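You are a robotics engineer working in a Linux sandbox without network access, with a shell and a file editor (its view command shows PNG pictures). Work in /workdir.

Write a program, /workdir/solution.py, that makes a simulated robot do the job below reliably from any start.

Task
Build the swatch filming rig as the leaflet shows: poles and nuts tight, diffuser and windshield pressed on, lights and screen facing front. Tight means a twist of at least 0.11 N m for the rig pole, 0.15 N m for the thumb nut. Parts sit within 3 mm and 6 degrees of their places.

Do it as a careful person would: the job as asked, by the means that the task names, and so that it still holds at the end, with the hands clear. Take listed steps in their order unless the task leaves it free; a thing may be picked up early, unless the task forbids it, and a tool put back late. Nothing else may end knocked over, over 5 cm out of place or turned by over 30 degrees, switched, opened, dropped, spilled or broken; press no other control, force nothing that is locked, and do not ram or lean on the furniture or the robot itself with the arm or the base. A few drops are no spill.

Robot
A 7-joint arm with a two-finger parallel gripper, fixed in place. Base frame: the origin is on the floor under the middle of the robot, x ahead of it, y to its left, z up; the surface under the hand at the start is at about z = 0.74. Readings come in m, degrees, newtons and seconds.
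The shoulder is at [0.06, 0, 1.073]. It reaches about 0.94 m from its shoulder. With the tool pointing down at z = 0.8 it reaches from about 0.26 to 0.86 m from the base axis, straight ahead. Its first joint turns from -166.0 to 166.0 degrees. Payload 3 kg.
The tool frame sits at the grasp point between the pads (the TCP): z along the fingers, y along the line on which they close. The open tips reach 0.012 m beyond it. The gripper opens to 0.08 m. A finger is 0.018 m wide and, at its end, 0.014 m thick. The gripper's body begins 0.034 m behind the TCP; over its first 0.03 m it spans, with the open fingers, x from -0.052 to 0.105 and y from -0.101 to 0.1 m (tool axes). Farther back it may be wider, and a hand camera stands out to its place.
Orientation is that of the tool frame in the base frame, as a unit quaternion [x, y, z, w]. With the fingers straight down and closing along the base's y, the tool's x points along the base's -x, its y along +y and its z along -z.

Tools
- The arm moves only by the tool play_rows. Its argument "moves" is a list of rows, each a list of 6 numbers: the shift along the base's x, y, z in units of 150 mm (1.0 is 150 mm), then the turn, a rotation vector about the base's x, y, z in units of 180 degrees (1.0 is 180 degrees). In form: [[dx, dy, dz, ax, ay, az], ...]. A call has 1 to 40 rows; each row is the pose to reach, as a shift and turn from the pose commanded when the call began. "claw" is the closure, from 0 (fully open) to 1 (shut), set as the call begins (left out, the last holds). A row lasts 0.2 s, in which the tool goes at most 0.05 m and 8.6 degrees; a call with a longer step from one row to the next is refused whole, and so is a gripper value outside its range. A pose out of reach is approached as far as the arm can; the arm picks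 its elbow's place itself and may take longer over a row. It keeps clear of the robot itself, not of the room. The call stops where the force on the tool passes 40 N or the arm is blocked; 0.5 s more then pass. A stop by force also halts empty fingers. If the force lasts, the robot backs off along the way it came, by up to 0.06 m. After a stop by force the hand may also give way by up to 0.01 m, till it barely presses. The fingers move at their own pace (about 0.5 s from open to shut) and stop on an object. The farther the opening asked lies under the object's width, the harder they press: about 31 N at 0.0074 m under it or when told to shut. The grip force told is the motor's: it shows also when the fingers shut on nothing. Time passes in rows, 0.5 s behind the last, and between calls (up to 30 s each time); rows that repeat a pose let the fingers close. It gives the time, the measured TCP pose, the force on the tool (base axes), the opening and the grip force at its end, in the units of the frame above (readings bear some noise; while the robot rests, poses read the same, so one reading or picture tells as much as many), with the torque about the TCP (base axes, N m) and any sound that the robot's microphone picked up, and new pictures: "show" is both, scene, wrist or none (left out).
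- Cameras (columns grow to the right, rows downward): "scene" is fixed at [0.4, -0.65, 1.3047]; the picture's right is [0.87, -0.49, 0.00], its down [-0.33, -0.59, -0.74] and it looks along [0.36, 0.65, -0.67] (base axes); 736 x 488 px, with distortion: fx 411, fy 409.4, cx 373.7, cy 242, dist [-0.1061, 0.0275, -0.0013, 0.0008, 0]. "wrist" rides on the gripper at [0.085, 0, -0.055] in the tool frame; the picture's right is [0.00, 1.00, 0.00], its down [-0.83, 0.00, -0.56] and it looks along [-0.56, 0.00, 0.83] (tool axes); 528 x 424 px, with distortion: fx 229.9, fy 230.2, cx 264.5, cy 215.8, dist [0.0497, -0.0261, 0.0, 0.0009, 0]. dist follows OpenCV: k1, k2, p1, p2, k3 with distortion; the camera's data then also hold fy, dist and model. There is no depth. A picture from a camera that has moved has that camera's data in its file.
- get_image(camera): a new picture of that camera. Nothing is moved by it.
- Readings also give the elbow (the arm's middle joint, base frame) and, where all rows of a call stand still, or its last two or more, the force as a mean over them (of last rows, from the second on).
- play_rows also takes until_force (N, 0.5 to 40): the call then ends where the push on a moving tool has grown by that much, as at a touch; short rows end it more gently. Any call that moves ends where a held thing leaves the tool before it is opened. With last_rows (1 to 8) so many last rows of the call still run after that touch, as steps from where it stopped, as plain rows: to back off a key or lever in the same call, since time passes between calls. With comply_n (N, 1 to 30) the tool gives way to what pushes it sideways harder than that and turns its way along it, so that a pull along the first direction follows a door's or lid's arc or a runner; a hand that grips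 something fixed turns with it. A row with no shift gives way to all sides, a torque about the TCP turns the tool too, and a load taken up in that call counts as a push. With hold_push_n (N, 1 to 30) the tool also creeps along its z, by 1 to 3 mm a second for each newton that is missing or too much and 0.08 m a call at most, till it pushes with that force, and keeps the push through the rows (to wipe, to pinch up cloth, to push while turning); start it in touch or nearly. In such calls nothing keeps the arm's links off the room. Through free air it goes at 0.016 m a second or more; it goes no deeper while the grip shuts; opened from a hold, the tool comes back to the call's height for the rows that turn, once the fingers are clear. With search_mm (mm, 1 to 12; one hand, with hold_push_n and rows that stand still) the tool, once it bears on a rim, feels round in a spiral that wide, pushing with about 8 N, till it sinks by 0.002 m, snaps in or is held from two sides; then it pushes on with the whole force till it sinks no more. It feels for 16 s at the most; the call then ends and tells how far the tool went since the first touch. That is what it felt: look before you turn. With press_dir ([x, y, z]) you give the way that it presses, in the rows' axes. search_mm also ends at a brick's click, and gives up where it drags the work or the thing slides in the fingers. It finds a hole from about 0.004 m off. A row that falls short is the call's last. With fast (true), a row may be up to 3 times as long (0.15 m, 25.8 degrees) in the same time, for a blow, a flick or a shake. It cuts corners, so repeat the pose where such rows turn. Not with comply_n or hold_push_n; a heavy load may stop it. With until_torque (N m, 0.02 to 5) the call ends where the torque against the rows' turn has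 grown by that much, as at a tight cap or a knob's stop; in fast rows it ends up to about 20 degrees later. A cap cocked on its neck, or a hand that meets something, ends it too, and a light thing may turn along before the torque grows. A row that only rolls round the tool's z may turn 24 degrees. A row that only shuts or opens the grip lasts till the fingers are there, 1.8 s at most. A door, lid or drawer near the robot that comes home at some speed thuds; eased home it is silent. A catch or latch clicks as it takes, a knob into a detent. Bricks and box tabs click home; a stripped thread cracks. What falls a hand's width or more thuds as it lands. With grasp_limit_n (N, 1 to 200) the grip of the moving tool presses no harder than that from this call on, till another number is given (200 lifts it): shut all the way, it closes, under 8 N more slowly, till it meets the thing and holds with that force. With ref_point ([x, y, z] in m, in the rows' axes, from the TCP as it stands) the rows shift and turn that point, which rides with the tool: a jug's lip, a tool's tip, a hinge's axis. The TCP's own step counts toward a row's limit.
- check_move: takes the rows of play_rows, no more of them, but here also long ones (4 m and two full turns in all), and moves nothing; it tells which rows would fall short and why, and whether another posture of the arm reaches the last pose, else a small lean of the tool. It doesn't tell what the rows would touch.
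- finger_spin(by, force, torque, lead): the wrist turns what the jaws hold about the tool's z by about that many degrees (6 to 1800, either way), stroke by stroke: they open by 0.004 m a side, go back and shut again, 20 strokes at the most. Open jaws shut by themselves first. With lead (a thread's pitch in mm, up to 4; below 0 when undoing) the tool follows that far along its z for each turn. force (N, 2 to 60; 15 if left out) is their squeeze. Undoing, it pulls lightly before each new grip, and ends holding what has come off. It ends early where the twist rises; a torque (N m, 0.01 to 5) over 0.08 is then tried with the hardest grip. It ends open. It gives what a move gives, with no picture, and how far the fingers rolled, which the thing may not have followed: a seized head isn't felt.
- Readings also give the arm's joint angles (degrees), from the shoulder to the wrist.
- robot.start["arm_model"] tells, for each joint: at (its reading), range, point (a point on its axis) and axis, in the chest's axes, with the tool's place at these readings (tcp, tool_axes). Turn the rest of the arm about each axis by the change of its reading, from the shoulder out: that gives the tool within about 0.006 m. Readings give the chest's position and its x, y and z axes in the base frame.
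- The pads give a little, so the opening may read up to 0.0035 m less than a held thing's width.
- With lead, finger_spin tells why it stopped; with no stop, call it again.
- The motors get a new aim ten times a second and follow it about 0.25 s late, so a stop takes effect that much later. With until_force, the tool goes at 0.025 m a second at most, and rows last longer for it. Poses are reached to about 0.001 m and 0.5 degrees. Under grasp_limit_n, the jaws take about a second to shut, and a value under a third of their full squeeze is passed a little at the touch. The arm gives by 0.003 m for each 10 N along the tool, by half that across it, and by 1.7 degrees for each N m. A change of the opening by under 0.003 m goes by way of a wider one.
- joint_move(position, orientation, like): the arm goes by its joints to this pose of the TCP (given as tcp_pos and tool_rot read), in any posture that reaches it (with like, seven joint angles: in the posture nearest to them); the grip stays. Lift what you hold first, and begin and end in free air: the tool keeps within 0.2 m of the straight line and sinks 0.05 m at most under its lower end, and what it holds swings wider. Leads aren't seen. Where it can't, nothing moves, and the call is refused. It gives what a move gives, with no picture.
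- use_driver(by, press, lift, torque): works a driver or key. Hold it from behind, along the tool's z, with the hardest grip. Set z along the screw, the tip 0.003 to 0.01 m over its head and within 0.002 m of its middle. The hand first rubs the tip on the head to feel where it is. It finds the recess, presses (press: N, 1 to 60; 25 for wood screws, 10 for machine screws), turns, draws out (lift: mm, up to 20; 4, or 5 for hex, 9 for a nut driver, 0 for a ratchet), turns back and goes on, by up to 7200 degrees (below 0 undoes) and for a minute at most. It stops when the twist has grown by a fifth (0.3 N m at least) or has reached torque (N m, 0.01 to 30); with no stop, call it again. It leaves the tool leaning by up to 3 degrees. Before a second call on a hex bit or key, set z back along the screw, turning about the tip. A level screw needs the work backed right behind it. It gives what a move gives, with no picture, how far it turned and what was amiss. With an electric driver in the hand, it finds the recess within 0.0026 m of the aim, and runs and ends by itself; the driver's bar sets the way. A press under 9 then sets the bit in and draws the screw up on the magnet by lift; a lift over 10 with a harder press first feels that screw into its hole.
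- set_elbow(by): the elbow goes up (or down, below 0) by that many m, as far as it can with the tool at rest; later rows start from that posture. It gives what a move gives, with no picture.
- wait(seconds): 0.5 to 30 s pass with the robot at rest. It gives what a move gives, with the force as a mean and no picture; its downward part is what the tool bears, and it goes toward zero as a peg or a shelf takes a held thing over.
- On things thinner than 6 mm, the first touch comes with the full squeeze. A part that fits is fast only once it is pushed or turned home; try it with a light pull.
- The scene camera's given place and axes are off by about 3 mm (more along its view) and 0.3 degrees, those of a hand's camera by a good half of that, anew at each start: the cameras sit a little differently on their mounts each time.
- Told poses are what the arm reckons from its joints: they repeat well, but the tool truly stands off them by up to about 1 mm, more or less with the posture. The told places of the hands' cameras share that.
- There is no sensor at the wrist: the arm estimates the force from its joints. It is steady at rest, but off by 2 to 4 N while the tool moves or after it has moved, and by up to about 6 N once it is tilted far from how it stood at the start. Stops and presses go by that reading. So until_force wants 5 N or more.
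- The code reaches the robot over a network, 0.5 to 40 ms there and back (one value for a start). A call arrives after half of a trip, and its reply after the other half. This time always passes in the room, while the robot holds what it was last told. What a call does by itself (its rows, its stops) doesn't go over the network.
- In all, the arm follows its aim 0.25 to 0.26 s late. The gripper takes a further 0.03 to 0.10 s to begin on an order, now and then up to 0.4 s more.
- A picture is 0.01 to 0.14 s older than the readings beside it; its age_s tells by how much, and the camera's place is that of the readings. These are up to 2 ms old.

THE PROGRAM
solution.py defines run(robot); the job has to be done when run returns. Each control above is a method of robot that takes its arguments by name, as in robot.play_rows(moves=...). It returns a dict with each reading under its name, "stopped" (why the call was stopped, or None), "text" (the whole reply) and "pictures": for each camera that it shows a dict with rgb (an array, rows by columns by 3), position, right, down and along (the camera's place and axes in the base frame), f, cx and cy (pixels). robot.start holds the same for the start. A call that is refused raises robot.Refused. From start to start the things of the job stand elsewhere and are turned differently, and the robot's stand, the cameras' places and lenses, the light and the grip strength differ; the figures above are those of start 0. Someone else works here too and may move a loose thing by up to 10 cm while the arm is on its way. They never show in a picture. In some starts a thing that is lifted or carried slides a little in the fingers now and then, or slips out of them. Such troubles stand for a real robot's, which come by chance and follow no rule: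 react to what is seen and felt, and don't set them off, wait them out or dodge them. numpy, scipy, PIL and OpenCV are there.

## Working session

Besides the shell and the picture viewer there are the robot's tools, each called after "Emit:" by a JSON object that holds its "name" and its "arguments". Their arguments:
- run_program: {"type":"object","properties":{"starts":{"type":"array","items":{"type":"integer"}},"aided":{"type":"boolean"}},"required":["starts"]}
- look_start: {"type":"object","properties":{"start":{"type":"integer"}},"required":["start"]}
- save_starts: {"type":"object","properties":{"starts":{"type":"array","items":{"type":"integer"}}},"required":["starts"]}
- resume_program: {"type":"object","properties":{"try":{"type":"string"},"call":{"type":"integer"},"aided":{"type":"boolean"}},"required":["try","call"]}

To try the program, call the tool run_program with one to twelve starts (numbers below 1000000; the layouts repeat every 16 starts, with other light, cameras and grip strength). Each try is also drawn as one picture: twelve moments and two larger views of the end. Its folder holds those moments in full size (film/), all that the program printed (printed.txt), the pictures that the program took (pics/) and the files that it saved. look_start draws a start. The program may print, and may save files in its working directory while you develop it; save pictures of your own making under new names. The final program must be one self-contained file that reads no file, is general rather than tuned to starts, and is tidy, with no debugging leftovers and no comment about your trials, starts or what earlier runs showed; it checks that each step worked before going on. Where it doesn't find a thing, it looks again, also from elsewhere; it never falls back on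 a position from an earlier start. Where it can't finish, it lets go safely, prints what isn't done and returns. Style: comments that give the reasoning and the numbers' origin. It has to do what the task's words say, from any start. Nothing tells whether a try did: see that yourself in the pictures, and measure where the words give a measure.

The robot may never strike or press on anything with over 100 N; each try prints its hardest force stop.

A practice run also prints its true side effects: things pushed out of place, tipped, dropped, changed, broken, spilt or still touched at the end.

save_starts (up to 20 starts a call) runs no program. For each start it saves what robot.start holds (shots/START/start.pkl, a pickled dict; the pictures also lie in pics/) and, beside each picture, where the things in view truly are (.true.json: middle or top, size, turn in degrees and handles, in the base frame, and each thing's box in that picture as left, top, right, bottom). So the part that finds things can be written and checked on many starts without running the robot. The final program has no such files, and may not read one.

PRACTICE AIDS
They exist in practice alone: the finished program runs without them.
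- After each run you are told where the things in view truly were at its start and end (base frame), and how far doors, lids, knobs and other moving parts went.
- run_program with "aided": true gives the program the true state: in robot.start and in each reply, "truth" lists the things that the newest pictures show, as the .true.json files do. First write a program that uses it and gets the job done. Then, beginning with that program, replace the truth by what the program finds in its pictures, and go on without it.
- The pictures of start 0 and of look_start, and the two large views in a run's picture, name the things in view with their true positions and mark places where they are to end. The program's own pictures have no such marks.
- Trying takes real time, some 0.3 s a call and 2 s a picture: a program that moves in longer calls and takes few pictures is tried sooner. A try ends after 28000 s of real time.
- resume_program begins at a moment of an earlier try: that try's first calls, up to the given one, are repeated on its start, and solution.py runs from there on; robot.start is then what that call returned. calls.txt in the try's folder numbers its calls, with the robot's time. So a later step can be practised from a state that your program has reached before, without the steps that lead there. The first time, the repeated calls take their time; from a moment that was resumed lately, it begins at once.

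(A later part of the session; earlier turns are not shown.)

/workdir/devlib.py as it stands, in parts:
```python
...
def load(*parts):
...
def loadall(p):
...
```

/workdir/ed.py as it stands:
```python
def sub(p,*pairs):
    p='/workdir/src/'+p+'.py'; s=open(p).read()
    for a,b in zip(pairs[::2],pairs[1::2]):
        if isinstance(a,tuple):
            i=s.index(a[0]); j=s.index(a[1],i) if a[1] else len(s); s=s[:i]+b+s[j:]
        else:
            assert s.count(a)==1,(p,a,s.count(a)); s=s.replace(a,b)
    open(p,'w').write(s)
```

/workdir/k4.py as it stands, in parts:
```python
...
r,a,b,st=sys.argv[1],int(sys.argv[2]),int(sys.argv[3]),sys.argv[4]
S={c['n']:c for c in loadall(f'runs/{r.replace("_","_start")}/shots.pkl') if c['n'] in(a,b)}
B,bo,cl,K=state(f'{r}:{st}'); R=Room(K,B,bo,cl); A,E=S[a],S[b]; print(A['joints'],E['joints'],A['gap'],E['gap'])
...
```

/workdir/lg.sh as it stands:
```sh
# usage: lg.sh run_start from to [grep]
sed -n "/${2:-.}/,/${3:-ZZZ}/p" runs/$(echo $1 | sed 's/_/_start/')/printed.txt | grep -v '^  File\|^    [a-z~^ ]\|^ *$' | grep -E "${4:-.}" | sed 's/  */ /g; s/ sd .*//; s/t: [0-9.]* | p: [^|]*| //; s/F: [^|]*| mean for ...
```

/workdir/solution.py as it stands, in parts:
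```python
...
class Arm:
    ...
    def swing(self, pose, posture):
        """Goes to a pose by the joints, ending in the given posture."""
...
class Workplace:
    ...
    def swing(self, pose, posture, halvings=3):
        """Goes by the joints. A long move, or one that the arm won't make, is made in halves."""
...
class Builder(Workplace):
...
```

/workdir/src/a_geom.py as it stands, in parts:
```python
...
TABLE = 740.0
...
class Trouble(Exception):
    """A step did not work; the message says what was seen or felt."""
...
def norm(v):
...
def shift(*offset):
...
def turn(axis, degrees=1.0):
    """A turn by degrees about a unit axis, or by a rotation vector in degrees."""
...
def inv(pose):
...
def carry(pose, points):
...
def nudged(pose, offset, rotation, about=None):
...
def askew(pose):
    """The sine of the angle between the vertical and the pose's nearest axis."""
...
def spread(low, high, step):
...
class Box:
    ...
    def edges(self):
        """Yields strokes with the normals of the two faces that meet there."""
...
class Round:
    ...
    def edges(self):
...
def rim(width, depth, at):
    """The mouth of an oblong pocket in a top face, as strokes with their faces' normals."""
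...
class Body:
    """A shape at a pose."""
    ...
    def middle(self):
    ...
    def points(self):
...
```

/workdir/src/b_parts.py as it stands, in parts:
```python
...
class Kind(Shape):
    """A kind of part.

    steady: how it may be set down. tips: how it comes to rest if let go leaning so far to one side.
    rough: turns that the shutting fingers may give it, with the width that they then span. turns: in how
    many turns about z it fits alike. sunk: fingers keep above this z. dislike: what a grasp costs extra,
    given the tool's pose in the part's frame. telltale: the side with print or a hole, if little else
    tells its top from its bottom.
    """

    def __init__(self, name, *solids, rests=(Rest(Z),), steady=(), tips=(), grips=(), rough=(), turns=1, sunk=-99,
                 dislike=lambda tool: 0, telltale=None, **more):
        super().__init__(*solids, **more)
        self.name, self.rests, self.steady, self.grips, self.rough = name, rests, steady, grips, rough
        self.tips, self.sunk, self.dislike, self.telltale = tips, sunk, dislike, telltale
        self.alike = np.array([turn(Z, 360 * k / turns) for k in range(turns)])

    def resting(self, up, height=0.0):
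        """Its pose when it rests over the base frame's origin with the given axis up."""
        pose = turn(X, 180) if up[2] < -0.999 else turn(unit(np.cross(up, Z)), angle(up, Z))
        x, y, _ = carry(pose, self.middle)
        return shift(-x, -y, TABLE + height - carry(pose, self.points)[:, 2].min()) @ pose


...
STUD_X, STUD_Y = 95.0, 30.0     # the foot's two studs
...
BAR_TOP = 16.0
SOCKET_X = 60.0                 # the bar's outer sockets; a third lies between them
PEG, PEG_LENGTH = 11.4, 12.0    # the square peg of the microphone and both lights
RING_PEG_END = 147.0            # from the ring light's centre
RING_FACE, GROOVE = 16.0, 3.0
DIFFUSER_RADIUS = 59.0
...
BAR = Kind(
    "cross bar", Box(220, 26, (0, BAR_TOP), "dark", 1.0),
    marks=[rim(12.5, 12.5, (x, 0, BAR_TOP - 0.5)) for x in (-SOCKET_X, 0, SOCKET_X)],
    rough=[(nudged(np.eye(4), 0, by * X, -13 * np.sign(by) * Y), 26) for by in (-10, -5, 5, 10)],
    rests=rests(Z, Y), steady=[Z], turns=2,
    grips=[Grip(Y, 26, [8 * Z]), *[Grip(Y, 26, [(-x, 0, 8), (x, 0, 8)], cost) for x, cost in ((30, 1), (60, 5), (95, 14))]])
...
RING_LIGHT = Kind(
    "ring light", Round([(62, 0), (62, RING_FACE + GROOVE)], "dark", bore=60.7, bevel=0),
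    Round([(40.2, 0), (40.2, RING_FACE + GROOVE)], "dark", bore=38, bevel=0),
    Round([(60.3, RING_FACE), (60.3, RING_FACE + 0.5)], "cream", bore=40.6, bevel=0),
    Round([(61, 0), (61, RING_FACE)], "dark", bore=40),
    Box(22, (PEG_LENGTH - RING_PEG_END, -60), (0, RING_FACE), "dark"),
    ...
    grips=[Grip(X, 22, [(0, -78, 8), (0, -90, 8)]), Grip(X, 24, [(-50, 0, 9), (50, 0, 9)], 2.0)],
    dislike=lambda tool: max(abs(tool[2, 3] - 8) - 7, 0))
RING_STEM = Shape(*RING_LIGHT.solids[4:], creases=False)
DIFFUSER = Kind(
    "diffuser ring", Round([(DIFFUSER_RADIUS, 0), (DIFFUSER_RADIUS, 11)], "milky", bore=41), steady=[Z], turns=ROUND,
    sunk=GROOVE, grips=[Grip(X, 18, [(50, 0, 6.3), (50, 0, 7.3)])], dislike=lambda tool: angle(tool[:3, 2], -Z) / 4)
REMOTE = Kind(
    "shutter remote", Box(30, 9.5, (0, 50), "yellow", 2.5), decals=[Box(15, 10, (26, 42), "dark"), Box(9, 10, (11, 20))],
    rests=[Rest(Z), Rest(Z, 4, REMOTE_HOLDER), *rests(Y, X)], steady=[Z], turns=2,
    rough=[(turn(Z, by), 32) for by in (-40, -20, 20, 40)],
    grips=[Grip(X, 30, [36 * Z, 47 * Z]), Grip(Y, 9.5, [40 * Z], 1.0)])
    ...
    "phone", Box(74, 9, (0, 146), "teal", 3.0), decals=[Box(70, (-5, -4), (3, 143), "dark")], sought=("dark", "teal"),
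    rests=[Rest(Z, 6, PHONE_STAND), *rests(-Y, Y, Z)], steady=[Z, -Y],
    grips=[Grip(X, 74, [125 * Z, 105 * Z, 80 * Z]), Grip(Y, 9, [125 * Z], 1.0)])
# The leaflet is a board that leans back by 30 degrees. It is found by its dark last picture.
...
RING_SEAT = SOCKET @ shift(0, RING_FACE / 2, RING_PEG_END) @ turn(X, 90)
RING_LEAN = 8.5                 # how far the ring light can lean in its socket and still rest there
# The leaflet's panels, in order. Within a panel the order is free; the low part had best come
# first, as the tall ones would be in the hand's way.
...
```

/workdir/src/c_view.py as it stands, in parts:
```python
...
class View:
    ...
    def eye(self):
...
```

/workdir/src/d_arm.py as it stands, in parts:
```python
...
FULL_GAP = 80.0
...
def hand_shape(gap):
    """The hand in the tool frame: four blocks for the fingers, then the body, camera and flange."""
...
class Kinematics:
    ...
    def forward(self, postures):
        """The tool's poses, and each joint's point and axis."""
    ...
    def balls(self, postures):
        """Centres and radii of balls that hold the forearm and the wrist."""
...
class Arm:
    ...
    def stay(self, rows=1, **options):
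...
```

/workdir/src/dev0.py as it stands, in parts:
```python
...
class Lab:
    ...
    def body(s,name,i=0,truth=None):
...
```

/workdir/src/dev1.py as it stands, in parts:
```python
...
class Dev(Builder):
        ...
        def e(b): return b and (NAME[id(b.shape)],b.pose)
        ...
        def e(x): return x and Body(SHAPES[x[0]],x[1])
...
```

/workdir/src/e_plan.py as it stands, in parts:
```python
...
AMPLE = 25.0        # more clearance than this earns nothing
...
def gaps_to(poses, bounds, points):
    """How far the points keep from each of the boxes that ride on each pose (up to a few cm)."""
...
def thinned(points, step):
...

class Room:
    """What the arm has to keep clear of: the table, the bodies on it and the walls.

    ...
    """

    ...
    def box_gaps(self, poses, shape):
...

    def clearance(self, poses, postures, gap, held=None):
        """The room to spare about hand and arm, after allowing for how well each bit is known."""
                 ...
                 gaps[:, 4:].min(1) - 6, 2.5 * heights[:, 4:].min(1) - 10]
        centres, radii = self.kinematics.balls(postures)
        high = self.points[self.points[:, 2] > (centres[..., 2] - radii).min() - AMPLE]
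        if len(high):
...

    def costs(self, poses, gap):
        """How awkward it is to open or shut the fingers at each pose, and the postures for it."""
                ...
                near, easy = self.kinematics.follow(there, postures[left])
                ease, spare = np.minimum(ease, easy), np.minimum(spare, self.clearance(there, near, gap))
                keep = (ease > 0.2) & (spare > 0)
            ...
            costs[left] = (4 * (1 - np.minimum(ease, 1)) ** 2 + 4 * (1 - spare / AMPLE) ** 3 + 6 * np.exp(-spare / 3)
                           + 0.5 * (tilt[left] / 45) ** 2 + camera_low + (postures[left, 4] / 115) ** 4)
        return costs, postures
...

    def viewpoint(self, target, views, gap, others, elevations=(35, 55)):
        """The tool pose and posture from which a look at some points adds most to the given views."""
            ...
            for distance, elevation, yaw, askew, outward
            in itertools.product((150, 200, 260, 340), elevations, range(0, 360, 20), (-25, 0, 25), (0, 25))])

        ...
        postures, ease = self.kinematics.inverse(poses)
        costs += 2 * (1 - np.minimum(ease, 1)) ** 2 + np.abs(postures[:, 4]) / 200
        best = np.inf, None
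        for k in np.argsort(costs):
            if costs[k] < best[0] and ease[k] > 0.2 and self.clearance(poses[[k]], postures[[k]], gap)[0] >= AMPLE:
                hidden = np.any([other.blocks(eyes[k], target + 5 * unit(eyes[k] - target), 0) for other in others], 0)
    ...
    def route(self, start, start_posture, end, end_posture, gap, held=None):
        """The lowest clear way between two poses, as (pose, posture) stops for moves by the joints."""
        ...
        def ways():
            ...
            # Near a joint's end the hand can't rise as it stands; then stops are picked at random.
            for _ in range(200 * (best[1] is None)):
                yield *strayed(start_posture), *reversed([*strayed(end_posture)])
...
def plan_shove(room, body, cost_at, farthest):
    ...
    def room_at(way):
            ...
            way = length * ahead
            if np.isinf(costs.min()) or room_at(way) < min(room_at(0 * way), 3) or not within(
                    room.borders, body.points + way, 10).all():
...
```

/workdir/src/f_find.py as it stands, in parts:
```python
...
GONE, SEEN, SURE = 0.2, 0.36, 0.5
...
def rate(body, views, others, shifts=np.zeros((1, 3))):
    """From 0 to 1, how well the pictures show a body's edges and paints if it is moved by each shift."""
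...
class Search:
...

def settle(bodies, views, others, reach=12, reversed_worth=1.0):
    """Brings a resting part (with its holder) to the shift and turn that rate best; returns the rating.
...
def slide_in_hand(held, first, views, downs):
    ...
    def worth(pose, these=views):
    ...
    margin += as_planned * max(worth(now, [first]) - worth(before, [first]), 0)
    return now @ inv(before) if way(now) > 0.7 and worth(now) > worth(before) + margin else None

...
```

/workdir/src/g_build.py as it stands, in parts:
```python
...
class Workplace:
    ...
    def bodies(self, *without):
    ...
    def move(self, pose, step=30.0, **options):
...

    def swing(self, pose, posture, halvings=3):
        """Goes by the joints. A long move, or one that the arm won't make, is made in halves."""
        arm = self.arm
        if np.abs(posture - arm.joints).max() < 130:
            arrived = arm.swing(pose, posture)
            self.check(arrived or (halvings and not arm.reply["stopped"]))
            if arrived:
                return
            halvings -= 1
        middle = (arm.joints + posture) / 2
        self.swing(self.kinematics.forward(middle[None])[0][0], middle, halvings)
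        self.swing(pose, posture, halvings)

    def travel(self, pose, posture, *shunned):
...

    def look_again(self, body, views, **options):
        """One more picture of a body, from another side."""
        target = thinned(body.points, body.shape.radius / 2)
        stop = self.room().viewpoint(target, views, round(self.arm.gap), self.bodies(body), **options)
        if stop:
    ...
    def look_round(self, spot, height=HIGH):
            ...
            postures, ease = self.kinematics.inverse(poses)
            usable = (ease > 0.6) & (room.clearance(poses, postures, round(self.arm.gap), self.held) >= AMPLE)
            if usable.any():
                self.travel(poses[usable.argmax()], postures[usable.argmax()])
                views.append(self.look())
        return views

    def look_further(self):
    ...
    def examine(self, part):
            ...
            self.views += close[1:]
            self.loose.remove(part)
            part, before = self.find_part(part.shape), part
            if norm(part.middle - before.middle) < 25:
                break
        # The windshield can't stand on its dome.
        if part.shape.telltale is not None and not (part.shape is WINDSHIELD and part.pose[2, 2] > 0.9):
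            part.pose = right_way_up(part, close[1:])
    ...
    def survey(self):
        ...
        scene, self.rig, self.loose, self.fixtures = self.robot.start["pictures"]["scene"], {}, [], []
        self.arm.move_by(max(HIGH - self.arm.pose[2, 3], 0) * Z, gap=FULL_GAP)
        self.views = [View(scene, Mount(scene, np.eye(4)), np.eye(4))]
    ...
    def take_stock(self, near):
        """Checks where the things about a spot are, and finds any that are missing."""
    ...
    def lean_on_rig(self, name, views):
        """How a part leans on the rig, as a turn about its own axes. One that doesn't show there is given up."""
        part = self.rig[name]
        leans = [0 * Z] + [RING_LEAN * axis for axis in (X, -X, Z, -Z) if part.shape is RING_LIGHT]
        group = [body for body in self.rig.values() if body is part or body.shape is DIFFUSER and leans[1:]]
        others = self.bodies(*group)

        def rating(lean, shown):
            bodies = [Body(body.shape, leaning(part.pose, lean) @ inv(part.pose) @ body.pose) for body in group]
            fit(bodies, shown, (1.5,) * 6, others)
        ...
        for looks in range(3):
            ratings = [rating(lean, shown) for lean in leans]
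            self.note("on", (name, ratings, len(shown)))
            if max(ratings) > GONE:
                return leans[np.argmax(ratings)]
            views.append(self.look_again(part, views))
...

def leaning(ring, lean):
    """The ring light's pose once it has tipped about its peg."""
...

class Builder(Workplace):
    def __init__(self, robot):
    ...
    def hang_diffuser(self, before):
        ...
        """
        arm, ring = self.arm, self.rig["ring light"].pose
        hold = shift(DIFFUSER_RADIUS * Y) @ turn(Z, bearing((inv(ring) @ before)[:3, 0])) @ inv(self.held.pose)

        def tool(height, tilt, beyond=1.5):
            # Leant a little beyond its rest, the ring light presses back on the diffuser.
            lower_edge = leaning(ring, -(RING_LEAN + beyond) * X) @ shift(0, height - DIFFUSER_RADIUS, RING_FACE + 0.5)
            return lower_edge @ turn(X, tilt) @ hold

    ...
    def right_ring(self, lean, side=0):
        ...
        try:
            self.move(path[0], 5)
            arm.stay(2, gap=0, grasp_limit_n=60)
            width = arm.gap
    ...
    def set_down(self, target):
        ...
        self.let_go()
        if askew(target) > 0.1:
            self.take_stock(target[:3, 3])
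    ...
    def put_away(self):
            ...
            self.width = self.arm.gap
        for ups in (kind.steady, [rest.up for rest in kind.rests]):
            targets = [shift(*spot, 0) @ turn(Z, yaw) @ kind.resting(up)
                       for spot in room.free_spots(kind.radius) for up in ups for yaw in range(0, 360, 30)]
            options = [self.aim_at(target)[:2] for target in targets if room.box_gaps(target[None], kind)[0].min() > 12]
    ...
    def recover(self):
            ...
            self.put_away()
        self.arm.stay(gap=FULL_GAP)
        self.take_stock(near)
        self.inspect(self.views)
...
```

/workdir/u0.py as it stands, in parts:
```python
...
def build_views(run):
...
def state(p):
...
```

View /workdir/pics/a.png

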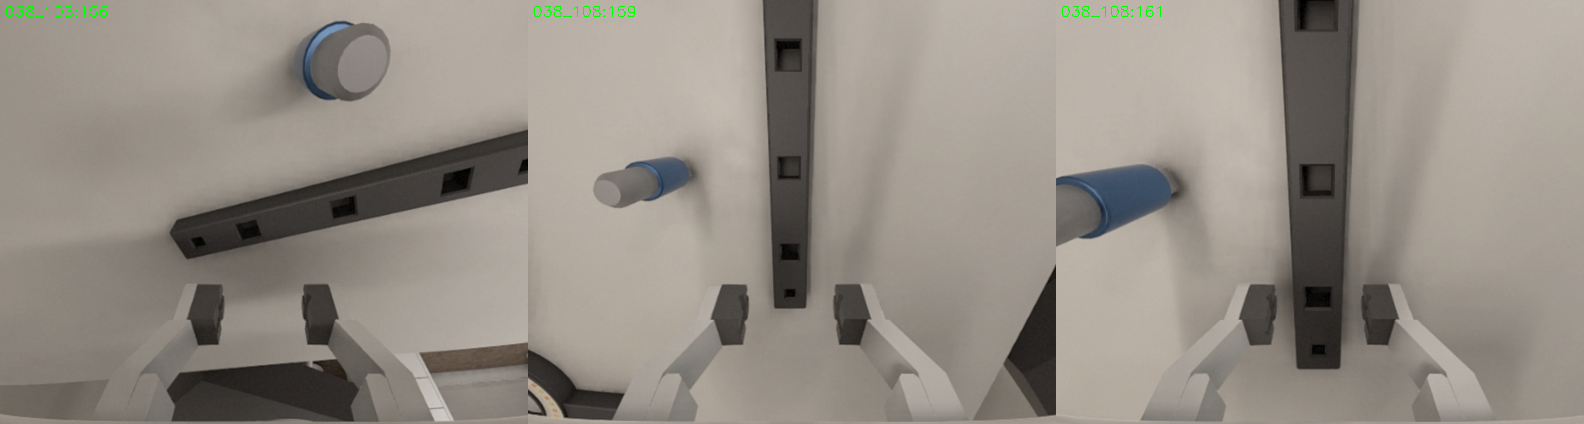

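```bash
cd /workdir; sh lg.sh 038_110 "." "ZZZ" " pick|Trying|FIND (batt|micro)|set true|TRUE MOVE.*(micro|batt)|peg|slide micro" 150 | tail -n +3; sh lg.sh 038_110 "." ZZZ | tail -16 | head -9;  sh lg.sh 038_102 "STEP ring" "RECOVER" "pick|slide|held true|Trying" 150; sh lg.sh 038_111 "STEP shutter" "RECOVER" "pick|slide|held true|Trying|!" 150; sed -n '612,620p' runs/038_start111/calls.txt
```

```text
 pick battery pack 49 cost 0.0 tilt 0 gap 35 [ 0. 0. 29.] [-23. 51. 0. 88. 0. 42. 90.] None False
Trying again: the battery pack slipped out of the grip.
 TRUE MOVE 66 battery pack [ 706. -270. 757.] [ 714. -269. 757.] 0 tcp [ 707. -269. 1060.]
 FIND battery pack 12 0.56 (([ 715., -268., 757.]), 59, array([-0., -0., 1.]), 1)
 TRUE MOVE 98 battery pack [ 714. -269. 757.] [ 668. -247. 757.] 0 tcp [ 748. -278. 824.]
 FIND battery pack 16 0.37 (([ 910., -411., 757.]), 0, array([0., 0., 1.]), 1)
 FIND battery pack 18 0.38 (([ 966., -406., 752.]), 0, array([ 0., 1., -0.]), 1)
 FIND battery pack 20 0.38 (([ 901., -413., 757.]), -175, array([-0., -0., 1.]), 1)
 pick rig pole 112 cost 0.0 tilt 0 gap 34 [ 0. 0. 67.] [ 19. 23. 0. 133. -0. 24. -101.] None False
Trying again: the rig pole slipped out of the grip.
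 pick rig pole 149 cost 0.0 tilt 0 gap 34 [ 0. 0. 67.] [ 5. 12. 0. 154. -0. 14. -115.] None False
 pick rig pole 183 cost 7.1 tilt 15 gap 34 [ 6. -0. 67.] [ 11. 40. -0. 109. -7. 46. -196.] None [ 380. -460. 740.]
 set true-goal [ 0.53 -0.85 7.5 ] -54.0 0 ('foot', ([ 1.5 , -0.19, -0.65]), -122.0, 0)
 pick rig pole 212 cost 0.0 tilt 0 gap 34 [-0. 0. 67.] [ -55. 28. 0. 124. -0. 28. -130.] None False
 FIND battery pack 4 0.55 (([ 669., -246., 757.]), 60, array([-0., 0., 1.]), 1)
 FIND battery pack 6 0.54 (([ 669., -246., 757.]), 60, array([-0., -0., 1.]), 1)
Trying again: the hand can't get at the battery pack or its place.
 pick battery pack 269 cost 12.9 tilt 15 gap 35 [-1. 0. 32.] [-25. 44. 1. 101. 24. 36. 76.] None [600. 140. 740.]
 set true-goal [1.16 1.91 8. ] -90.0 0 ('foot', ([ 0.99, 1.24, -0.22]), -123.0, 0)
 TRUE MOVE 295 battery pack [ 668. -247. 757.] [600. 138. 757.] 0 tcp [600. 147. 795.]
 pick battery pack 297 cost 9.5 tilt 45 gap 72 [ 0. 2. 33.] [11. 55. 0. 79. 8. 90. 8.] None False
 TRUE MOVE 328 battery pack [600. 138. 757.] [ 473. -212. 769.] 0 tcp [ 457. -200. 802.]
 pick cross bar 335 cost 47.5 tilt 10 gap 80 [ -0. -27. 19.] [-15. 62. 0. 72. 3. 37. -14.] [-16.98 0.77 0. ] False
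 pick cross bar 362 cost 14.4 tilt 10 gap 80 [ -0. -27. 20.] [-15. 59. 0. 76. 3. 35. -15.] [-86.92 3.83 0. ] False
 TRUE MOVE 381 microphone [ 663. -186. 774.] [ 624. -211. 751.] 90 tcp [ 713. -186. 783.]
 FIND microphone 4 0.39 (([ 636., -203., 750.]), -163, array([1., 0., 0.]), 1)
 FIND microphone 8 0.65 (([ 625., -209., 750.]), 32, array([1., 0., 0.]), 1)
 FIND microphone 10 0.69 (([ 625., -209., 750.]), 37, array([ 1., -0., 0.]), 1)
 pick cross bar 407 cost 2.0 tilt 15 gap 38 [-1. 0. 20.] [-20. 48. 1. 95. 20. 44. 58.] None False
 pick thumb nut 441 cost 0.5 tilt 0 gap 38 [ 0. 0. 16.] [-43. 49. -0. 93. -0. 38. -43.] None False
 pick thumb nut 478 cost 2.8 tilt 0 gap 38 [ 0. 0. 16.] [-42. 35. 0. 122. -0. 23. 63.] None False
 pick fill light 519 cost 0.5 tilt 22 gap 58 [ 0. -7. 60.] [-38. 45. 2. 97. 35. 28. 101.] None False
 pick microphone 556 cost 9.9 tilt 23 gap 33 [ 9. 0. 33.] [ -54. 58. 46. 96. -60. 72. -195.] None [566. 140. 750.]
 slide microphone 0.30 0.29 / 0.27 0.28 way 1.0 [ 0.3 -0. -0.7] [ 0. -0.6 0. ]
 peg 572 true 20.0 est 17
 slide microphone 0.30 0.14 / 0.21 0.32 way 26.9 [ 9.9 -0. 0.6] [ 0. 27.5 -0. ]
 peg 579 true 58.0 est 89
Trying again: the microphone can't be placed as it is held.
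Trying again: there is no place to set the microphone down.
Trying again: there is no place to set the microphone down.
Trying again: there is no place to set the microphone down.
 peg 572 true 20.0 est 17
 look 577 held true-est [-0.85 -1.71 -0.14] tilt 90 est 90 gap 19.8
 look 579 held true-est [-0.95 -1.81 -0.1 ] tilt 90 est 90 gap 19.8
 slide microphone 0.30 0.14 / 0.21 0.32 way 26.9 [ 9.9 -0. 0.6] [ 0. 27.5 -0. ]
 fit None 1 2 [-1.09 -0.04 0.82 -0.01 0.89 -0.01]
 peg 579 true 58.0 est 89
Trying again: the microphone can't be placed as it is held.
RECOVER 580
Trying again: there is no place to set the microphone down.
 pick ring light 461 cost 14.2 tilt 0 gap 34 [ 0. -78. 14.] [ 17. 41. 0. 109. -0. 29. -158.] None [ 441. -457. 740.]
 look 475 held true-est [-0.41 -0.06 -0.24] tilt 0 est 0 gap 21.6
 look 480 held true-est [ 0.27 -0.55 0.67] tilt 1 est 0 gap 21.6
 look 482 held true-est [ 0.34 -0.27 -0.03] tilt 1 est 0 gap 21.6
 slide ring light 0.75 0.76 / 0.70 0.71 way 1.1 [-0.1 0. 0.5] [-0.1 0.6 -0. ]
 pick ring light 488 cost 9.7 tilt 38 gap 36 [50. 2. 17.] [-56. 57. 0. 76. 2. 84. 3.] None False
 look 502 held true-est [-0.22 -0.41 -0.17] tilt 0 est 0 gap 25.0
 look 506 held true-est [ 7.95 -2.3 -10.43] tilt 71 est 90 gap 24.4
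 look 508 held true-est [ 7.76 -3.21 -10.1 ] tilt 71 est 90 gap 24.4
 slide ring light 0.63 0.13 / 0.15 0.47 way 46.5 [-4.5 -0. 0.3] [ 0.7 19.4 -3.8]
Trying again: the ring light can't be placed as it is held.
 pick ring light 543 cost 11.9 tilt 23 gap 36 [50. 1. 18.] [ 28. 33. 1. 145. -0. -20. -1.] None False
 look 558 held true-est [-0.68 0.28 0.41] tilt 0 est 0 gap 24.7
 look 564 held true-est [-0.86 0.53 1.09] tilt 90 est 90 gap 24.7
 look 566 held true-est [-0.6 0.02 0.27] tilt 90 est 90 gap 24.7
 slide ring light 0.71 0.74 / 0.80 0.83 way 0.5 [-0. 0.1 0.1] [-0.1 0.1 -0.1]
 look 570 held true-est [-0.1 0.52 0.35] tilt 90 est 90 gap 24.7
 look 572 held true-est [ 0.07 -0.33 0.3 ] tilt 90 est 90 gap 24.7
 pick diffuser ring 581 cost 8.6 tilt 8 gap 30 [ 0. -50. 16.] [27. 59. 0. 73. 4. 55. 24.] None False
 look 595 held true-est [ 1.11 -0.86 -0.07] tilt 0 est 0 gap 17.7
 look 607 held true-est [ 1.18 -1.29 0.85] tilt 90 est 90 gap 17.7
 look 609 held true-est [ 0.41 -0.39 0.48] tilt 90 est 90 gap 17.7
 slide diffuser ring 0.57 0.55 / 0.59 0.59 way 0.7 [ 0.2 -0.3 -0.2] [-0.1 -0.3 0.1]
 look 613 held true-est [ 0.18 -0.66 0.08] tilt 88 est 88 gap 17.7
 pick shutter remote 632 cost 5.4 tilt 30 gap 42 [ 0. -2. 56.] [ -9. 20. 0. 137. 12. 52. -170.] None False
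 look 646 held true-est [-0.05 0.19 -0.13] tilt 0 est 0 gap 29.1
 look 651 held true-est [-0.71 0.18 -0.32] tilt 0 est 0 gap 29.1
 look 653 held true-est [-0.17 0.26 -0.4 ] tilt 0 est 0 gap 29.1
 slide shutter remote 0.64 0.59 / 0.60 0.66 way 2.9 [-2.7 0. 0.7] [ 0. 5.4 -0. ]
 look 657 held true-est [ 0.12 0.59 -0.34] tilt 0 est 0 gap 29.1
 look 659 held true-est [ 0.2 0.58 -0.39] tilt 0 est 0 gap 29.1
 pick phone 668 cost 1.6 tilt 30 gap 80 [ 0. -2. 114.] [-31. 50. 2. 80. 37. 35. -77.] None False
 look 684 held true-est [-0.41 0.14 0.08] tilt 0 est 0 gap 73.8
 look 689 held true-est [ 0.16 -0.03 -0.59] tilt 0 est 0 gap 73.8
 look 691 held true-est [ 0.26 0.08 -0.08] tilt 0 est 0 gap 73.8
 slide phone 0.39 0.36 / 0.79 0.80 way 1.3 [-0.2 0. -0.9] [-0.1 0.4 -0. ]
 look 695 held true-est [-0.32 0.01 0.38] tilt 0 est 0 gap 73.8
 look 697 held true-est [-0.22 -0.01 0.31] tilt 0 est 0 gap 73.8
 pick shutter remote 584 cost 3.7 tilt 30 gap 42 [ 0. 2. 53.] [ 21. 55. -2. 87. -10. 8. 15.] None False
 look 598 held true-est [0.62 0.11 0.27] tilt 0 est 0 gap 29.3
 look 604 held true-est [0.36 0.52 0.07] tilt 0 est 0 gap 29.3
 look 606 held true-est [-0.05 0.81 0.54] tilt 0 est 0 gap 29.3
 slide shutter remote 0.48 0.50 / 0.50 0.55 way 1.4 [-0.6 -0.1 0.5] [ 0. 2.4 -0. ]
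 look 610 held true-est [0.9 0.28 0.1 ] tilt 0 est 0 gap 29.3
 look 612 held true-est [0.97 0.37 0.06] tilt 0 est 0 gap 29.3
 ! 619 joint_move F: [0.0, -2.4, 9.1] | gap: 0.0421 | stops so far: 1, the hardest at 46 N | stopped: the force on the tool passed its limit at 46 N (
Trying again: the arm fell short (the force on the tool passed its limit at 46 N (the readings are from after the stop); the commanded pose is now the
612 1352.0 s get_image
613 1353.0 s play_rows
614 1353.9 s play_rows
615 1353.9 s get_image
616 1354.9 s play_rows
617 1354.9 s get_image
618 1361.2 s joint_move
619 1363.5 s joint_move
620 1365.7 s play_rows
```

```bash
cd /workdir; cat > k6.py <<'E'
from u0 import *
import u0
d=pickle.load(open('runs/038_start111/state619.pkl','rb')); B,bo,cl,K=state('038_111:619'); R=Room(K,B,bo,cl)
print(d['joints'],d['aim'][:3]); P=d['aim'][None]; Q=d['joints'][None]
print(R.box_gaps(P,hand_shape(42))[0].round(),R.clearance(P,Q,42)); c,r=K.balls(Q); print((KDTree(R.points).query(c)[0]-r).round())
S=[c for c in loadall('runs/038_start111/shots.pkl') if c['n'] in(615,617)]; u0.loadall=lambda p:S; V=build_views('038_111')
b=[x for x in B if x.shape is REMOTE][0]; stop=R.viewpoint(thinned(b.points,b.shape.radius/2),V,42,[x for x in B if x is not b]); A=S[-1]; print(A['joints'],stop[1])
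stops=[(A['tool'],A['joints'])]+R.route(A['tool'],A['joints'],*stop,42)
for (_,p),(_,q) in zip(stops,stops[1:]):
    Q=np.linspace(p,q,14); P=K.forward(Q)[0]; print(q.round(),R.clearance(P,Q,42).round(),R.box_gaps(P,hand_shape(42))[0].min(0).round(),P[::2,:3,3].round().tolist())
E
python3 k6.py
```

```text
[115.9   9.7 -69.8 151.7   9.5  19.9  27.2] [[ -0.97  -0.19   0.14 390.1 ]
 [ -0.19   0.98  -0.   297.3 ]
 [ -0.13  -0.03  -0.99 874.5 ]]
[[ 12.  38.  14.  50.  12.  10.  -6.  50.  50. -32.]] [-38.16]
[[ 49.  18.  95. 125. 187. 235. 261. 317. 372. 428.]]
[140.9  29.5 -82.5 159.1   0.3  10.1  77.8] [ 34.31 -20.32  -0.29 165.45  18.6   10.63 -38.58]
[155.  29. -98. 159.   0.  17.  75.] [24. 24. 23. 23. 23. 23. 23. 23. 23. 23. 23. 23. 23. 24.] [50. 50. 50. 50. 61. 57. 32. 50. 50. 29.] [[363.0, 292.0, 872.0], [364.0, 292.0, 878.0], [364.0, 292.0, 885.0], [364.0, 292.0, 891.0], [364.0, 292.0, 897.0], [364.0, 292.0, 903.0], [364.0, 292.0, 909.0]]
[ 34. -20.  -0. 165.  19.  11. -39.] [24. 11.  7. 12.  9.  9.  8.  9.  8.  4.  4. 21. 24. 25.] [ 30.  24.  42.  37.  48.  47.  22. 128.  80.  10.] [[363.0, 292.0, 912.0], [354.0, 257.0, 853.0], [337.0, 243.0, 824.0], [330.0, 246.0, 825.0], [340.0, 254.0, 851.0], [366.0, 253.0, 896.0], [399.0, 236.0, 949.0]]
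```

```bash
cd /workdir; ls runs/038_start111 | grep -v state | head; cat >> k6.py <<'E'
print('---',stop[0][:3])
# which end postures lie on the line through the stop?
for a in (A['joints'],stops[1][1]):
    t=(d['joints'][2]-a[2])/(0-a[2]); e=a+(d['joints']-a)/t; print(t,e.round(),K.forward(e[None])[0][0,:3].round(2))
print(K.limits)
E
python3 k6.py | sed -n '/---/,$p'
```

```text
calls.txt
film
film.png
pics
printed.txt
shots.pkl
solution.py
--- [[ -0.51  -0.8    0.31 415.16]
 [ -0.76   0.59   0.28 221.2 ]
 [ -0.41  -0.09  -0.91 975.87]]
0.153939393939394 [ -22.  -99.    0.  111.   60.   74. -251.] [[  -0.58    0.17    0.79  -82.24]
 [   0.65   -0.49    0.58  218.58]
 [   0.49    0.86    0.17 1618.05]]
0.2882355112892082 [ 19. -38.   0. 133.  33.  28. -90.] [[   0.24   -0.65    0.72  512.43]
 [  -0.81    0.27    0.52  166.5 ]
 [  -0.53   -0.71   -0.47 1390.19]]
[[-164.  -99. -164.    6. -164.  -33. -209.]
 [ 164.   99.  164.  174.  164.  179.  119.]]
```

```bash
cd /workdir; cat >> k6.py <<'E'
pickle.dump(stops,open('/workdir/stops.pkl','wb'))
E
python3 k6.py >/dev/null; cat src/[a-g]_*.py - > solution.py <<'E'
import pickle
np.set_printoptions(precision=1,suppress=True,linewidth=200)
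def run(robot):
    b=Builder(robot); arm=b.arm; K=b.kinematics; stops=pickle.load(open('/workdir/stops.pkl','rb'))
    def go(q):
        t=arm.reply['t']; ok=arm.swing(K.forward(q[None])[0][0],q); print(ok,q,arm.joints,'%.1fs'%(arm.reply['t']-t),arm.reply['stopped'])
    q0,q1,q2=[q for _,q in stops]
    go(q2-[0,0,0,30,0,0,0])
    for q in np.linspace(q2,q1,5): go(q)
    print(arm.reply['text'])
    go(q2); print(arm.reply['text'])
    for q in np.linspace(arm.joints,q1,5)[1:]: go(q)
    for q in np.linspace(arm.joints,q2,3)[1:]: go(q)
E
```

```text
(no output)
```

Emit:
{"name": "run_program", "arguments": {"starts": [111], "aided": true}}

```text
start 111: the program ran to its end; ended at 27 s after 13 calls; force stops 0; side effects: none; picture: runs/039_start111/film.png
truly, at the start (base frame, m): rig foot middle [0.431, 0.356, 0.756], turned -107.0 degrees; cross bar middle [0.548, 0.472, 0.748], turned -44.0 degrees; ring light middle [0.389, 0.623, 0.749], turned -45.0 degrees; microphone middle [0.557, 0.191, 0.774], turned 176.0 degrees; fill light middle [0.664, 0.289, 0.781], turned -45.0 degrees; colour filter middle [0.661, 0.469, 0.769], turned -56.0 degrees; shutter remote middle [0.799, 0.268, 0.765], turned 105.0 degrees; battery pack middle [0.793, 0.066, 0.757], turned 163.0 degrees; phone middle [0.845, 0.341, 0.819], turned -68.0 degrees; rig pole middle [0.292, 0.544, 0.789], turned -22.0 degrees; rig pole middle [0.214, 0.479, 0.789], turned -39.0 degrees; thumb nut middle [0.573, 0.299, 0.747], turned -172.0 degrees; thumb nut middle [0.501, 0.227, 0.747], turned -79.0 degrees; diffuser ring middle [0.318, 0.824, 0.745], turned 97.0 degrees; foam windshield middle [0.752, 0.246, 0.757], turned -65.0 degrees
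truly, at the end (base frame, m): rig foot middle [0.431, 0.356, 0.756], turned -107.0 degrees; cross bar middle [0.548, 0.472, 0.748], turned -44.0 degrees; ring light middle [0.389, 0.623, 0.749], turned -45.0 degrees; microphone middle [0.557, 0.191, 0.774], turned 176.0 degrees; fill light middle [0.664, 0.289, 0.781], turned -45.0 degrees; colour filter middle [0.661, 0.469, 0.769], turned -56.0 degrees; shutter remote middle [0.799, 0.268, 0.765], turned 105.0 degrees; battery pack middle [0.793, 0.066, 0.757], turned 163.0 degrees; phone middle [0.845, 0.341, 0.819], turned -68.0 degrees; rig pole middle [0.292, 0.544, 0.789], turned -22.0 degrees; rig pole middle [0.214, 0.479, 0.789], turned -39.0 degrees; thumb nut middle [0.573, 0.299, 0.747], turned -172.0 degrees; thumb nut middle [0.501, 0.227, 0.747], turned -79.0 degrees; diffuser ring middle [0.318, 0.824, 0.745], turned 97.0 degrees; foam windshield middle [0.752, 0.246, 0.757], turned -65.0 degrees; parts block middle [0.645, 0.31, 0.749], turned -45.0 degrees
True [ 34.3 -20.3  -0.3 135.5  18.6  10.6 -38.6] [ 34.5 -20.4  -0.6 135.5  17.8  10.8 -37.7] 3.5s None
True [ 34.3 -20.3  -0.3 165.5  18.6  10.6 -38.6] [ 34.5 -20.4  -0.5 165.7  18.1  10.1 -38. ] 1.7s None
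True [ 64.5  -8.  -24.7 164.   14.   12.1 -10.2] [ 63.1  -7.8 -23.1 163.9  15.6  12.3 -11.5] 1.6s None
True [ 94.7   4.3 -49.2 162.5   9.4  13.6  18.1] [ 90.7   4.1 -45.6 162.4   7.3  13.5  19.8] 1.5s None
True [125.   16.7 -73.6 161.    4.8  15.1  46.5] [125.2  16.6 -73.9 161.    4.9  15.2  46.3] 1.7s None
True [155.2  29.  -98.1 159.5   0.1  16.5  74.9] [155.2  28.6 -98.4 159.4  -1.6  16.6  76.3] 1.6s None
t: 11.6
tcp_pos: [0.3639, 0.2923, 0.9119]
tool_rot: [0.142, 0.956, -0.038, 0.255]
wrist_force: [0.8, -0.1, 0.1]
moment: [-0.14, -0.01, -0.05]
finger_gap: 0.08
grip_force: 0.2
joint angles: [155.2, 28.6, -98.4, 159.4, -1.6, 16.6, 76.3]
elbow: [-0.0329, 0.1332, 1.3561]
chest position: [0.0, 0.0002, 1.0728]
chest axes: [[1.0, 0.0, 0.0], [0.0, 1.0, 0.0], [0.0, 0.0, 1.0]]
True [ 34.3 -20.3  -0.3 165.5  18.6  10.6 -38.6] [ 35.1 -20.2  -1.3 165.4  18.4  10.5 -38.4] 4.4s None
t: 16.0
tcp_pos: [0.4153, 0.221, 0.9755]
tool_rot: [-0.449, 0.867, 0.057, 0.209]
wrist_force: [-0.7, -0.3, 1.5]
moment: [-0.32, 0.18, -0.01]
finger_gap: 0.08
grip_force: 0.1
joint angles: [35.1, -20.2, -1.3, 165.4, 18.4, 10.5, -38.4]
elbow: [0.0349, -0.0201, 1.398]
chest position: [0.0, 0.0002, 1.0728]
chest axes: [[1.0, 0.0, 0.0], [0.0, 1.0, 0.0], [0.0, 0.0, 1.0]]
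True [ 65.1  -7.9 -25.5 163.9  13.8  12.  -10.1] [ 62.9  -7.7 -23.1 163.8  14.8  12.2 -10.9] 1.6s None
True [ 95.1   4.4 -49.7 162.4   9.3  13.5  18.2] [ 90.9   4.  -46.1 162.4   6.4  13.7  20.5] 1.5s None
True [125.2  16.7 -73.9 161.    4.7  15.   46.5] [125.1  16.8 -73.7 160.9   5.4  15.2  46. ] 1.7s None
True [155.2  29.  -98.1 159.5   0.1  16.5  74.9] [155.3  28.7 -98.4 159.4  -1.2  16.6  75.9] 1.6s None
True [ 94.8   4.2 -49.3 162.4   8.7  13.6  18.7] [ 92.1   4.  -47.  162.4   6.5  13.6  20.6] 2.5s None
True [ 34.3 -20.3  -0.3 165.5  18.6  10.6 -38.6] [ 34.6 -20.2  -0.6 165.4  18.7  10.4 -38.8] 2.3s None
```

```bash
cd /workdir; cat > e45.py <<'E'
from ed import sub
sub('e_plan',
('    def clearance(','        centres, radii = self.kinematics.balls'),
'''    def clearance(self, poses, postures, gap, held=None, close=False):
        """The room to spare about hand and arm, after allowing for how well each bit is known."""
        gaps, heights = self.box_gaps(poses, hand_shape(gap))
        spare = [np.minimum(gaps, heights)[:, :4].min(1) - 1.2, gaps[:, 4:].min(1) - 6, 2.5 * heights[:, 4:].min(1) - 10]
        if close:
            # In close work the fingers are near what was measured, so less will do, and least under their tips.
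            spare[:1] = 25 * spare[0], 3 * gaps_to(shift(8 * Z) @ poses, hand_shape(gap).bounds[:4], self.points).min(1) - 4
''',
"np.minimum(spare, self.clearance(there, near, gap))","np.minimum(spare, self.clearance(there, near, gap, close=True))",
"+ camera_low + (postures[left, 4] / 115) ** 4)","+ camera_low + contortion(postures[left]))",
'''class Room:
''','''def contortion(postures):
    """The cost of an elbow swung aside or a twisted forearm, from which the arm gets away only by wide swings."""
    return (postures[:, 2] / 60) ** 2 + (postures[:, 4] / 115) ** 4


class Room:
''',
"def viewpoint(self, target, views, gap, others, elevations=(35, 55)):","def viewpoint(self, target, views, others):",
"(150, 200, 260, 340), elevations,","(150, 200, 260, 340), (35, 55),",
"** 2 + np.abs(postures[:, 4]) / 200","** 2 + np.abs(postures[:, 4]) / 200 + contortion(postures)",
"self.clearance(poses[[k]], postures[[k]], gap)[0] >= AMPLE:","self.in_free_air(poses[[k]], postures[[k]])[0]:",
'''    def costs(self, poses, gap):''','''    def in_free_air(self, poses, postures):
        return np.all([self.clearance(poses, postures, gap) >= AMPLE for gap in (0, FULL_GAP)], 0)

    def costs(self, poses, gap):''',
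"range(200 * (best[1] is None))","range(200 * bool(best[0] < -8))",
"min(room_at(0 * way), 3)","min(room_at(0 * way), 3 + length / 6)",
)
sub('b_parts',
"marks=[rim(12.5, 12.5, (x, 0, BAR_TOP - 0.5)) for x in (-SOCKET_X, 0, SOCKET_X)],",
"""marks=[rim(size, size, (x, 0, BAR_TOP - 0.5))
           for size, places in ((12.5, (-SOCKET_X, 0, SOCKET_X)), (7, (-STUD_X, STUD_X))) for x in places],""",
"""    tells its top from its bottom.
""","""    tells its top from its bottom. leans: turns about its pivot in which it can rest in a socket or slot.
""",
"telltale=None, **more):","telltale=None, pivot=0 * Z, leans=(), **more):",
"""        self.alike = np.array([turn(Z, 360 * k / turns) for k in range(turns)])
""","""        self.pivot, self.leans = pivot, [0 * Z, *leans]
        self.alike = np.array([turn(Z, 360 * k / turns) for k in range(turns)])

    def leaning(self, lean):
        return nudged(np.eye(4), 0, lean, self.pivot)
""",
"RING_LEAN = 8.5                 # how far the ring light can lean in its socket and still rest there\n","",
"RING_FACE, GROOVE = ","RING_LEAN = 8.5                 # how far it can lean in its socket and still rest there\nRING_FACE, GROOVE = ",
"""    dislike=lambda tool: max(abs(tool[2, 3] - 8) - 7, 0))""","""    pivot=(PEG_LENGTH / 2 - RING_PEG_END) * Y, leans=RING_LEAN * np.array([X, -X, Z, -Z]),
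    dislike=lambda tool: max(abs(tool[2, 3] - 8) - 7, 0))""",
"steady=[Z, -Y],\n","steady=[Z, -Y], pivot=7 * Z, leans=(6 * X, -6 * X),\n",
)
sub('f_find',
"worth(now) > worth(before) + margin else None","worth(now) > max(worth(before) + margin, SEEN) else None",
"""    return now @ inv(before) if way(now) > 0.7 and worth(now) > max(worth(before) + margin, SEEN) else None""",
"""    return now @ inv(before) if way(now) > 0.7 and worth(now) > max(worth(before) + margin, SEEN) else None""",
'''def settle(bodies,''','''def lengthwise(bar, views, others):
    """The bar's pose, shifted along it to where its ends and holes show; a fit heeds little but its long sides."""
    fine = spread(-2, 2, 0.5)[:, None] * X
    poses = [bar.pose @ shift(by * X) for by in range(-40, 41, 4)]
    ratings = np.array([rate(Body(BAR, pose), views, [other for other in others if other is not bar], fine @ pose[:3, :3].T)
                        for pose in poses])
    which, by = np.unravel_index(ratings.argmax(), ratings.shape)
    return poses[which] @ shift(fine[by])


def settle(bodies,''')
sub('g_build',
('    def swing(','            arrived = arm.swing'),
'''    def swing(self, pose, posture, halvings=3):
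        """Goes by the joints, evenly. A long move, or one that the arm won't make, is made in halves."""
        arm = self.arm
        way = self.kinematics.forward(np.linspace(arm.joints, posture, 9))[0]
        bulge = (way - np.linspace(way[0], way[-1], 9))[:, :3, 3]
        # Where the tool would sink by 50 mm or stray by 200 mm, the arm takes a way of its own.
        if np.abs(posture - arm.joints).max() < 130 and bulge[:, 2].min() > -30 and norm(bulge).max() < 130:
''',
'''        middle = (arm.joints + posture) / 2
        self.swing(self.kinematics.forward(middle[None])[0][0], middle, halvings)
''','''        self.swing(way[4], (arm.joints + posture) / 2, halvings)
''',
"def look_again(self, body, views, **options):","def look_again(self, body, views):",
"viewpoint(target, views, round(self.arm.gap), self.bodies(body), **options)","viewpoint(target, views, self.bodies(body))",
"(room.clearance(poses, postures, round(self.arm.gap), self.held) >= AMPLE)","room.in_free_air(poses, postures)",
'''postures[usable.argmax()])
''','''postures[usable.argmax()])
                if self.arm.gap < FULL_GAP - 5:
                    self.arm.stay(gap=FULL_GAP)
''',
"        self.arm.stay(gap=FULL_GAP)\n        self.take_stock(near)","        self.take_stock(near)",
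"0) * Z, gap=FULL_GAP)","0) * Z)",
'''                break
        # The windshield can't''','''                break
        else:
            self.loose.remove(part)
            raise Trouble(f"the pictures don't agree on where the {part.shape.name} is")
        # The windshield can't''',
('def leaning(ring, lean):','class Builder'),'',
"""        part = self.rig[name]
        leans = [0 * Z] + [RING_LEAN * axis for axis in (X, -X, Z, -Z) if part.shape is RING_LIGHT]
        group = [body for body in self.rig.values() if body is part or body.shape is DIFFUSER and leans[1:]]
""","""        part, kind = self.rig[name], self.rig[name].shape
        group = [body for body in self.rig.values() if body is part or (kind, body.shape) == (RING_LIGHT, DIFFUSER)]
""",
"leaning(part.pose, lean) @ inv","part.pose @ kind.leaning(lean) @ inv",
"for lean in leans]","for lean in kind.leans]","return leans[np","return kind.leans[np",
"leaning(ring, -(RING_LEAN + beyond) * X) @ shift(0, height - DIFFUSER_RADIUS, RING_FACE + 0.5)\n            return lower_edge @",
"ring @ RING_LIGHT.leaning(-(RING_LEAN + beyond) * X)\n            return leant @ shift(0, height - DIFFUSER_RADIUS, RING_FACE + 0.5) @",
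"lower_edge = ","leant = ",
('        arm, ring = self.arm, self.rig["ring light"]\n        upright','        try:\n            self.move(path[0], 5)'),
'''        arm, upright, gap = self.arm, self.rig["ring light"].pose, 50

        def tool(round_by, tilt, flip, share=1.0):
            # At the end of its reach the hand comes tilted, and pinches with the pads' edges.
            grasp = turn(Z, round_by) @ shift(0, 52, 14) @ turn(X, 90 + tilt * (1 + share) / 2) @ turn(Z, flip)
            return upright @ RING_LIGHT.leaning(share * lean) @ grasp

        options = np.array(list(itertools.product(range(-60, 61, 15), range(-18, 19, 6), (0, 180))))
        room = self.room(*[body for body in self.rig.values() if body.shape in (RING_LIGHT, DIFFUSER)])
        costs, postures = room.costs(np.array([tool(*option) for option in options]), gap)
        best = (costs + np.abs(options[:, 0] - side) / 30 + np.abs(options[:, 1]) / 4).argmin()
        if np.isinf(costs[best]):
            raise Trouble("the hand can't get at the ring light's rim")
        path = [tool(*options[best], share) for share in np.linspace(1, 0, 18)]
        arm.stay(gap=gap)
        self.travel(path[0] @ shift(-60 * Z), postures[best], Body(RING_LIGHT, upright @ RING_LIGHT.leaning(lean)))
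''',
"""        for ups in (kind.steady, [rest.up for rest in kind.rests]):
            targets = [shift(*spot, 0) @ turn(Z, yaw) @ kind.resting(up)
""","""        # If it can't be set on any of its faces, it is let go from an upright hand, just over the table.
        anyhow = [([-self.held.pose[2, :3]], height) for height in (0, 8, 16)]
        for ups, height in [(kind.steady, 0), ([rest.up for rest in kind.rests], 0), *anyhow]:
            targets = [shift(*spot, height) @ turn(Z, yaw) @ kind.resting(up)
""",
"        if askew(target) > 0.1:","        if askew(target) > 0.1 or Body(kind, target).points[:, 2].min() > TABLE + 4:",
)
E
PYTHONPATH=. python3 e45.py; grep -n "def nudged" -A8 src/a_geom.py; grep -n "def askew" -A4 src/a_geom.py;  cat > k7.py <<'E'
from u0 import *
import u0
for r in sys.argv[1:]:
    S=[c for c in loadall(f'runs/{r.replace("_","_start")}/shots.pkl')]
    idx=[i for i,c in enumerate(S) if c['by']=='pick' and c['held'][0]=='BAR']
    for i in idx:
        u0.loadall=lambda p:S[i-4:i]; V=build_views(r); out=[]
        for n in (1,2,4):
            B=V[min(n,3)].bodies; b=[x for x in B if x.shape is BAR][0]; t=[t for v in V for t in v.truth if t['name']=='cross bar'][0]
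            for by in (0,17):
                c=Body(BAR,b.pose@shift(by*X)); p=lengthwise(c,V[:n],[x for x in B if x is not b]); out.append(round(carry(inv(p),1000*np.array(t['centre']))[0],1))
        print(r,S[i]['n'],round(carry(inv(b.pose),1000*np.array(t['centre']))[0],1),np.array(out),'%.0f'%time.process_time())
E
python3 k7.py 038_108 038_98 038_110 038_111 037_85
```

```text
71:def nudged(pose, offset, rotation, about=None):
72-    about = pose[:3, 3] if about is None else about
73-    return shift(about + offset) @ turn(rotation) @ shift(-about) @ pose
74-
75-
76-def askew(pose):
77-    """The sine of the angle between the vertical and the pose's nearest axis."""
78-    return norm(np.sort(np.abs(pose[2, :3]))[:2])
79-
76:def askew(pose):
77-    """The sine of the angle between the vertical and the pose's nearest axis."""
78-    return norm(np.sort(np.abs(pose[2, :3]))[:2])
79-
80-
038_108 166 -13.3 [-0.6 -0.6 -0.5 -0.5 -0.3 -0.3] 4
038_108 283 -11.1 [-1.5 -1.  -0.2 -0.7 -0.6 -0.1] 6
038_108 404 -6.1 [-0.1  0.4 -0.4 -0.4 -0.1 -0.6] 8
038_98 189 0.7 [0.9 0.9 0.8 0.8 0.7 0.7] 10
038_110 422 -1.7 [-1.6 -1.6 -2.1 -2.1 -1.7 -2.2] 13
038_111 163 0.5 [0.  0.  0.5 0.  0.5 0. ] 16
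037_85 165 -0.1 [ 0.1  0.1 -0.1 -0.1 -0.1 -0.1] 19
037_85 237 -1.1 [-0.9 -0.9 -1.  -1.  -1.1 -1.1] 20
037_85 308 0.3 [0.5 0.5 0.4 0.4 0.3 0.3] 21
```

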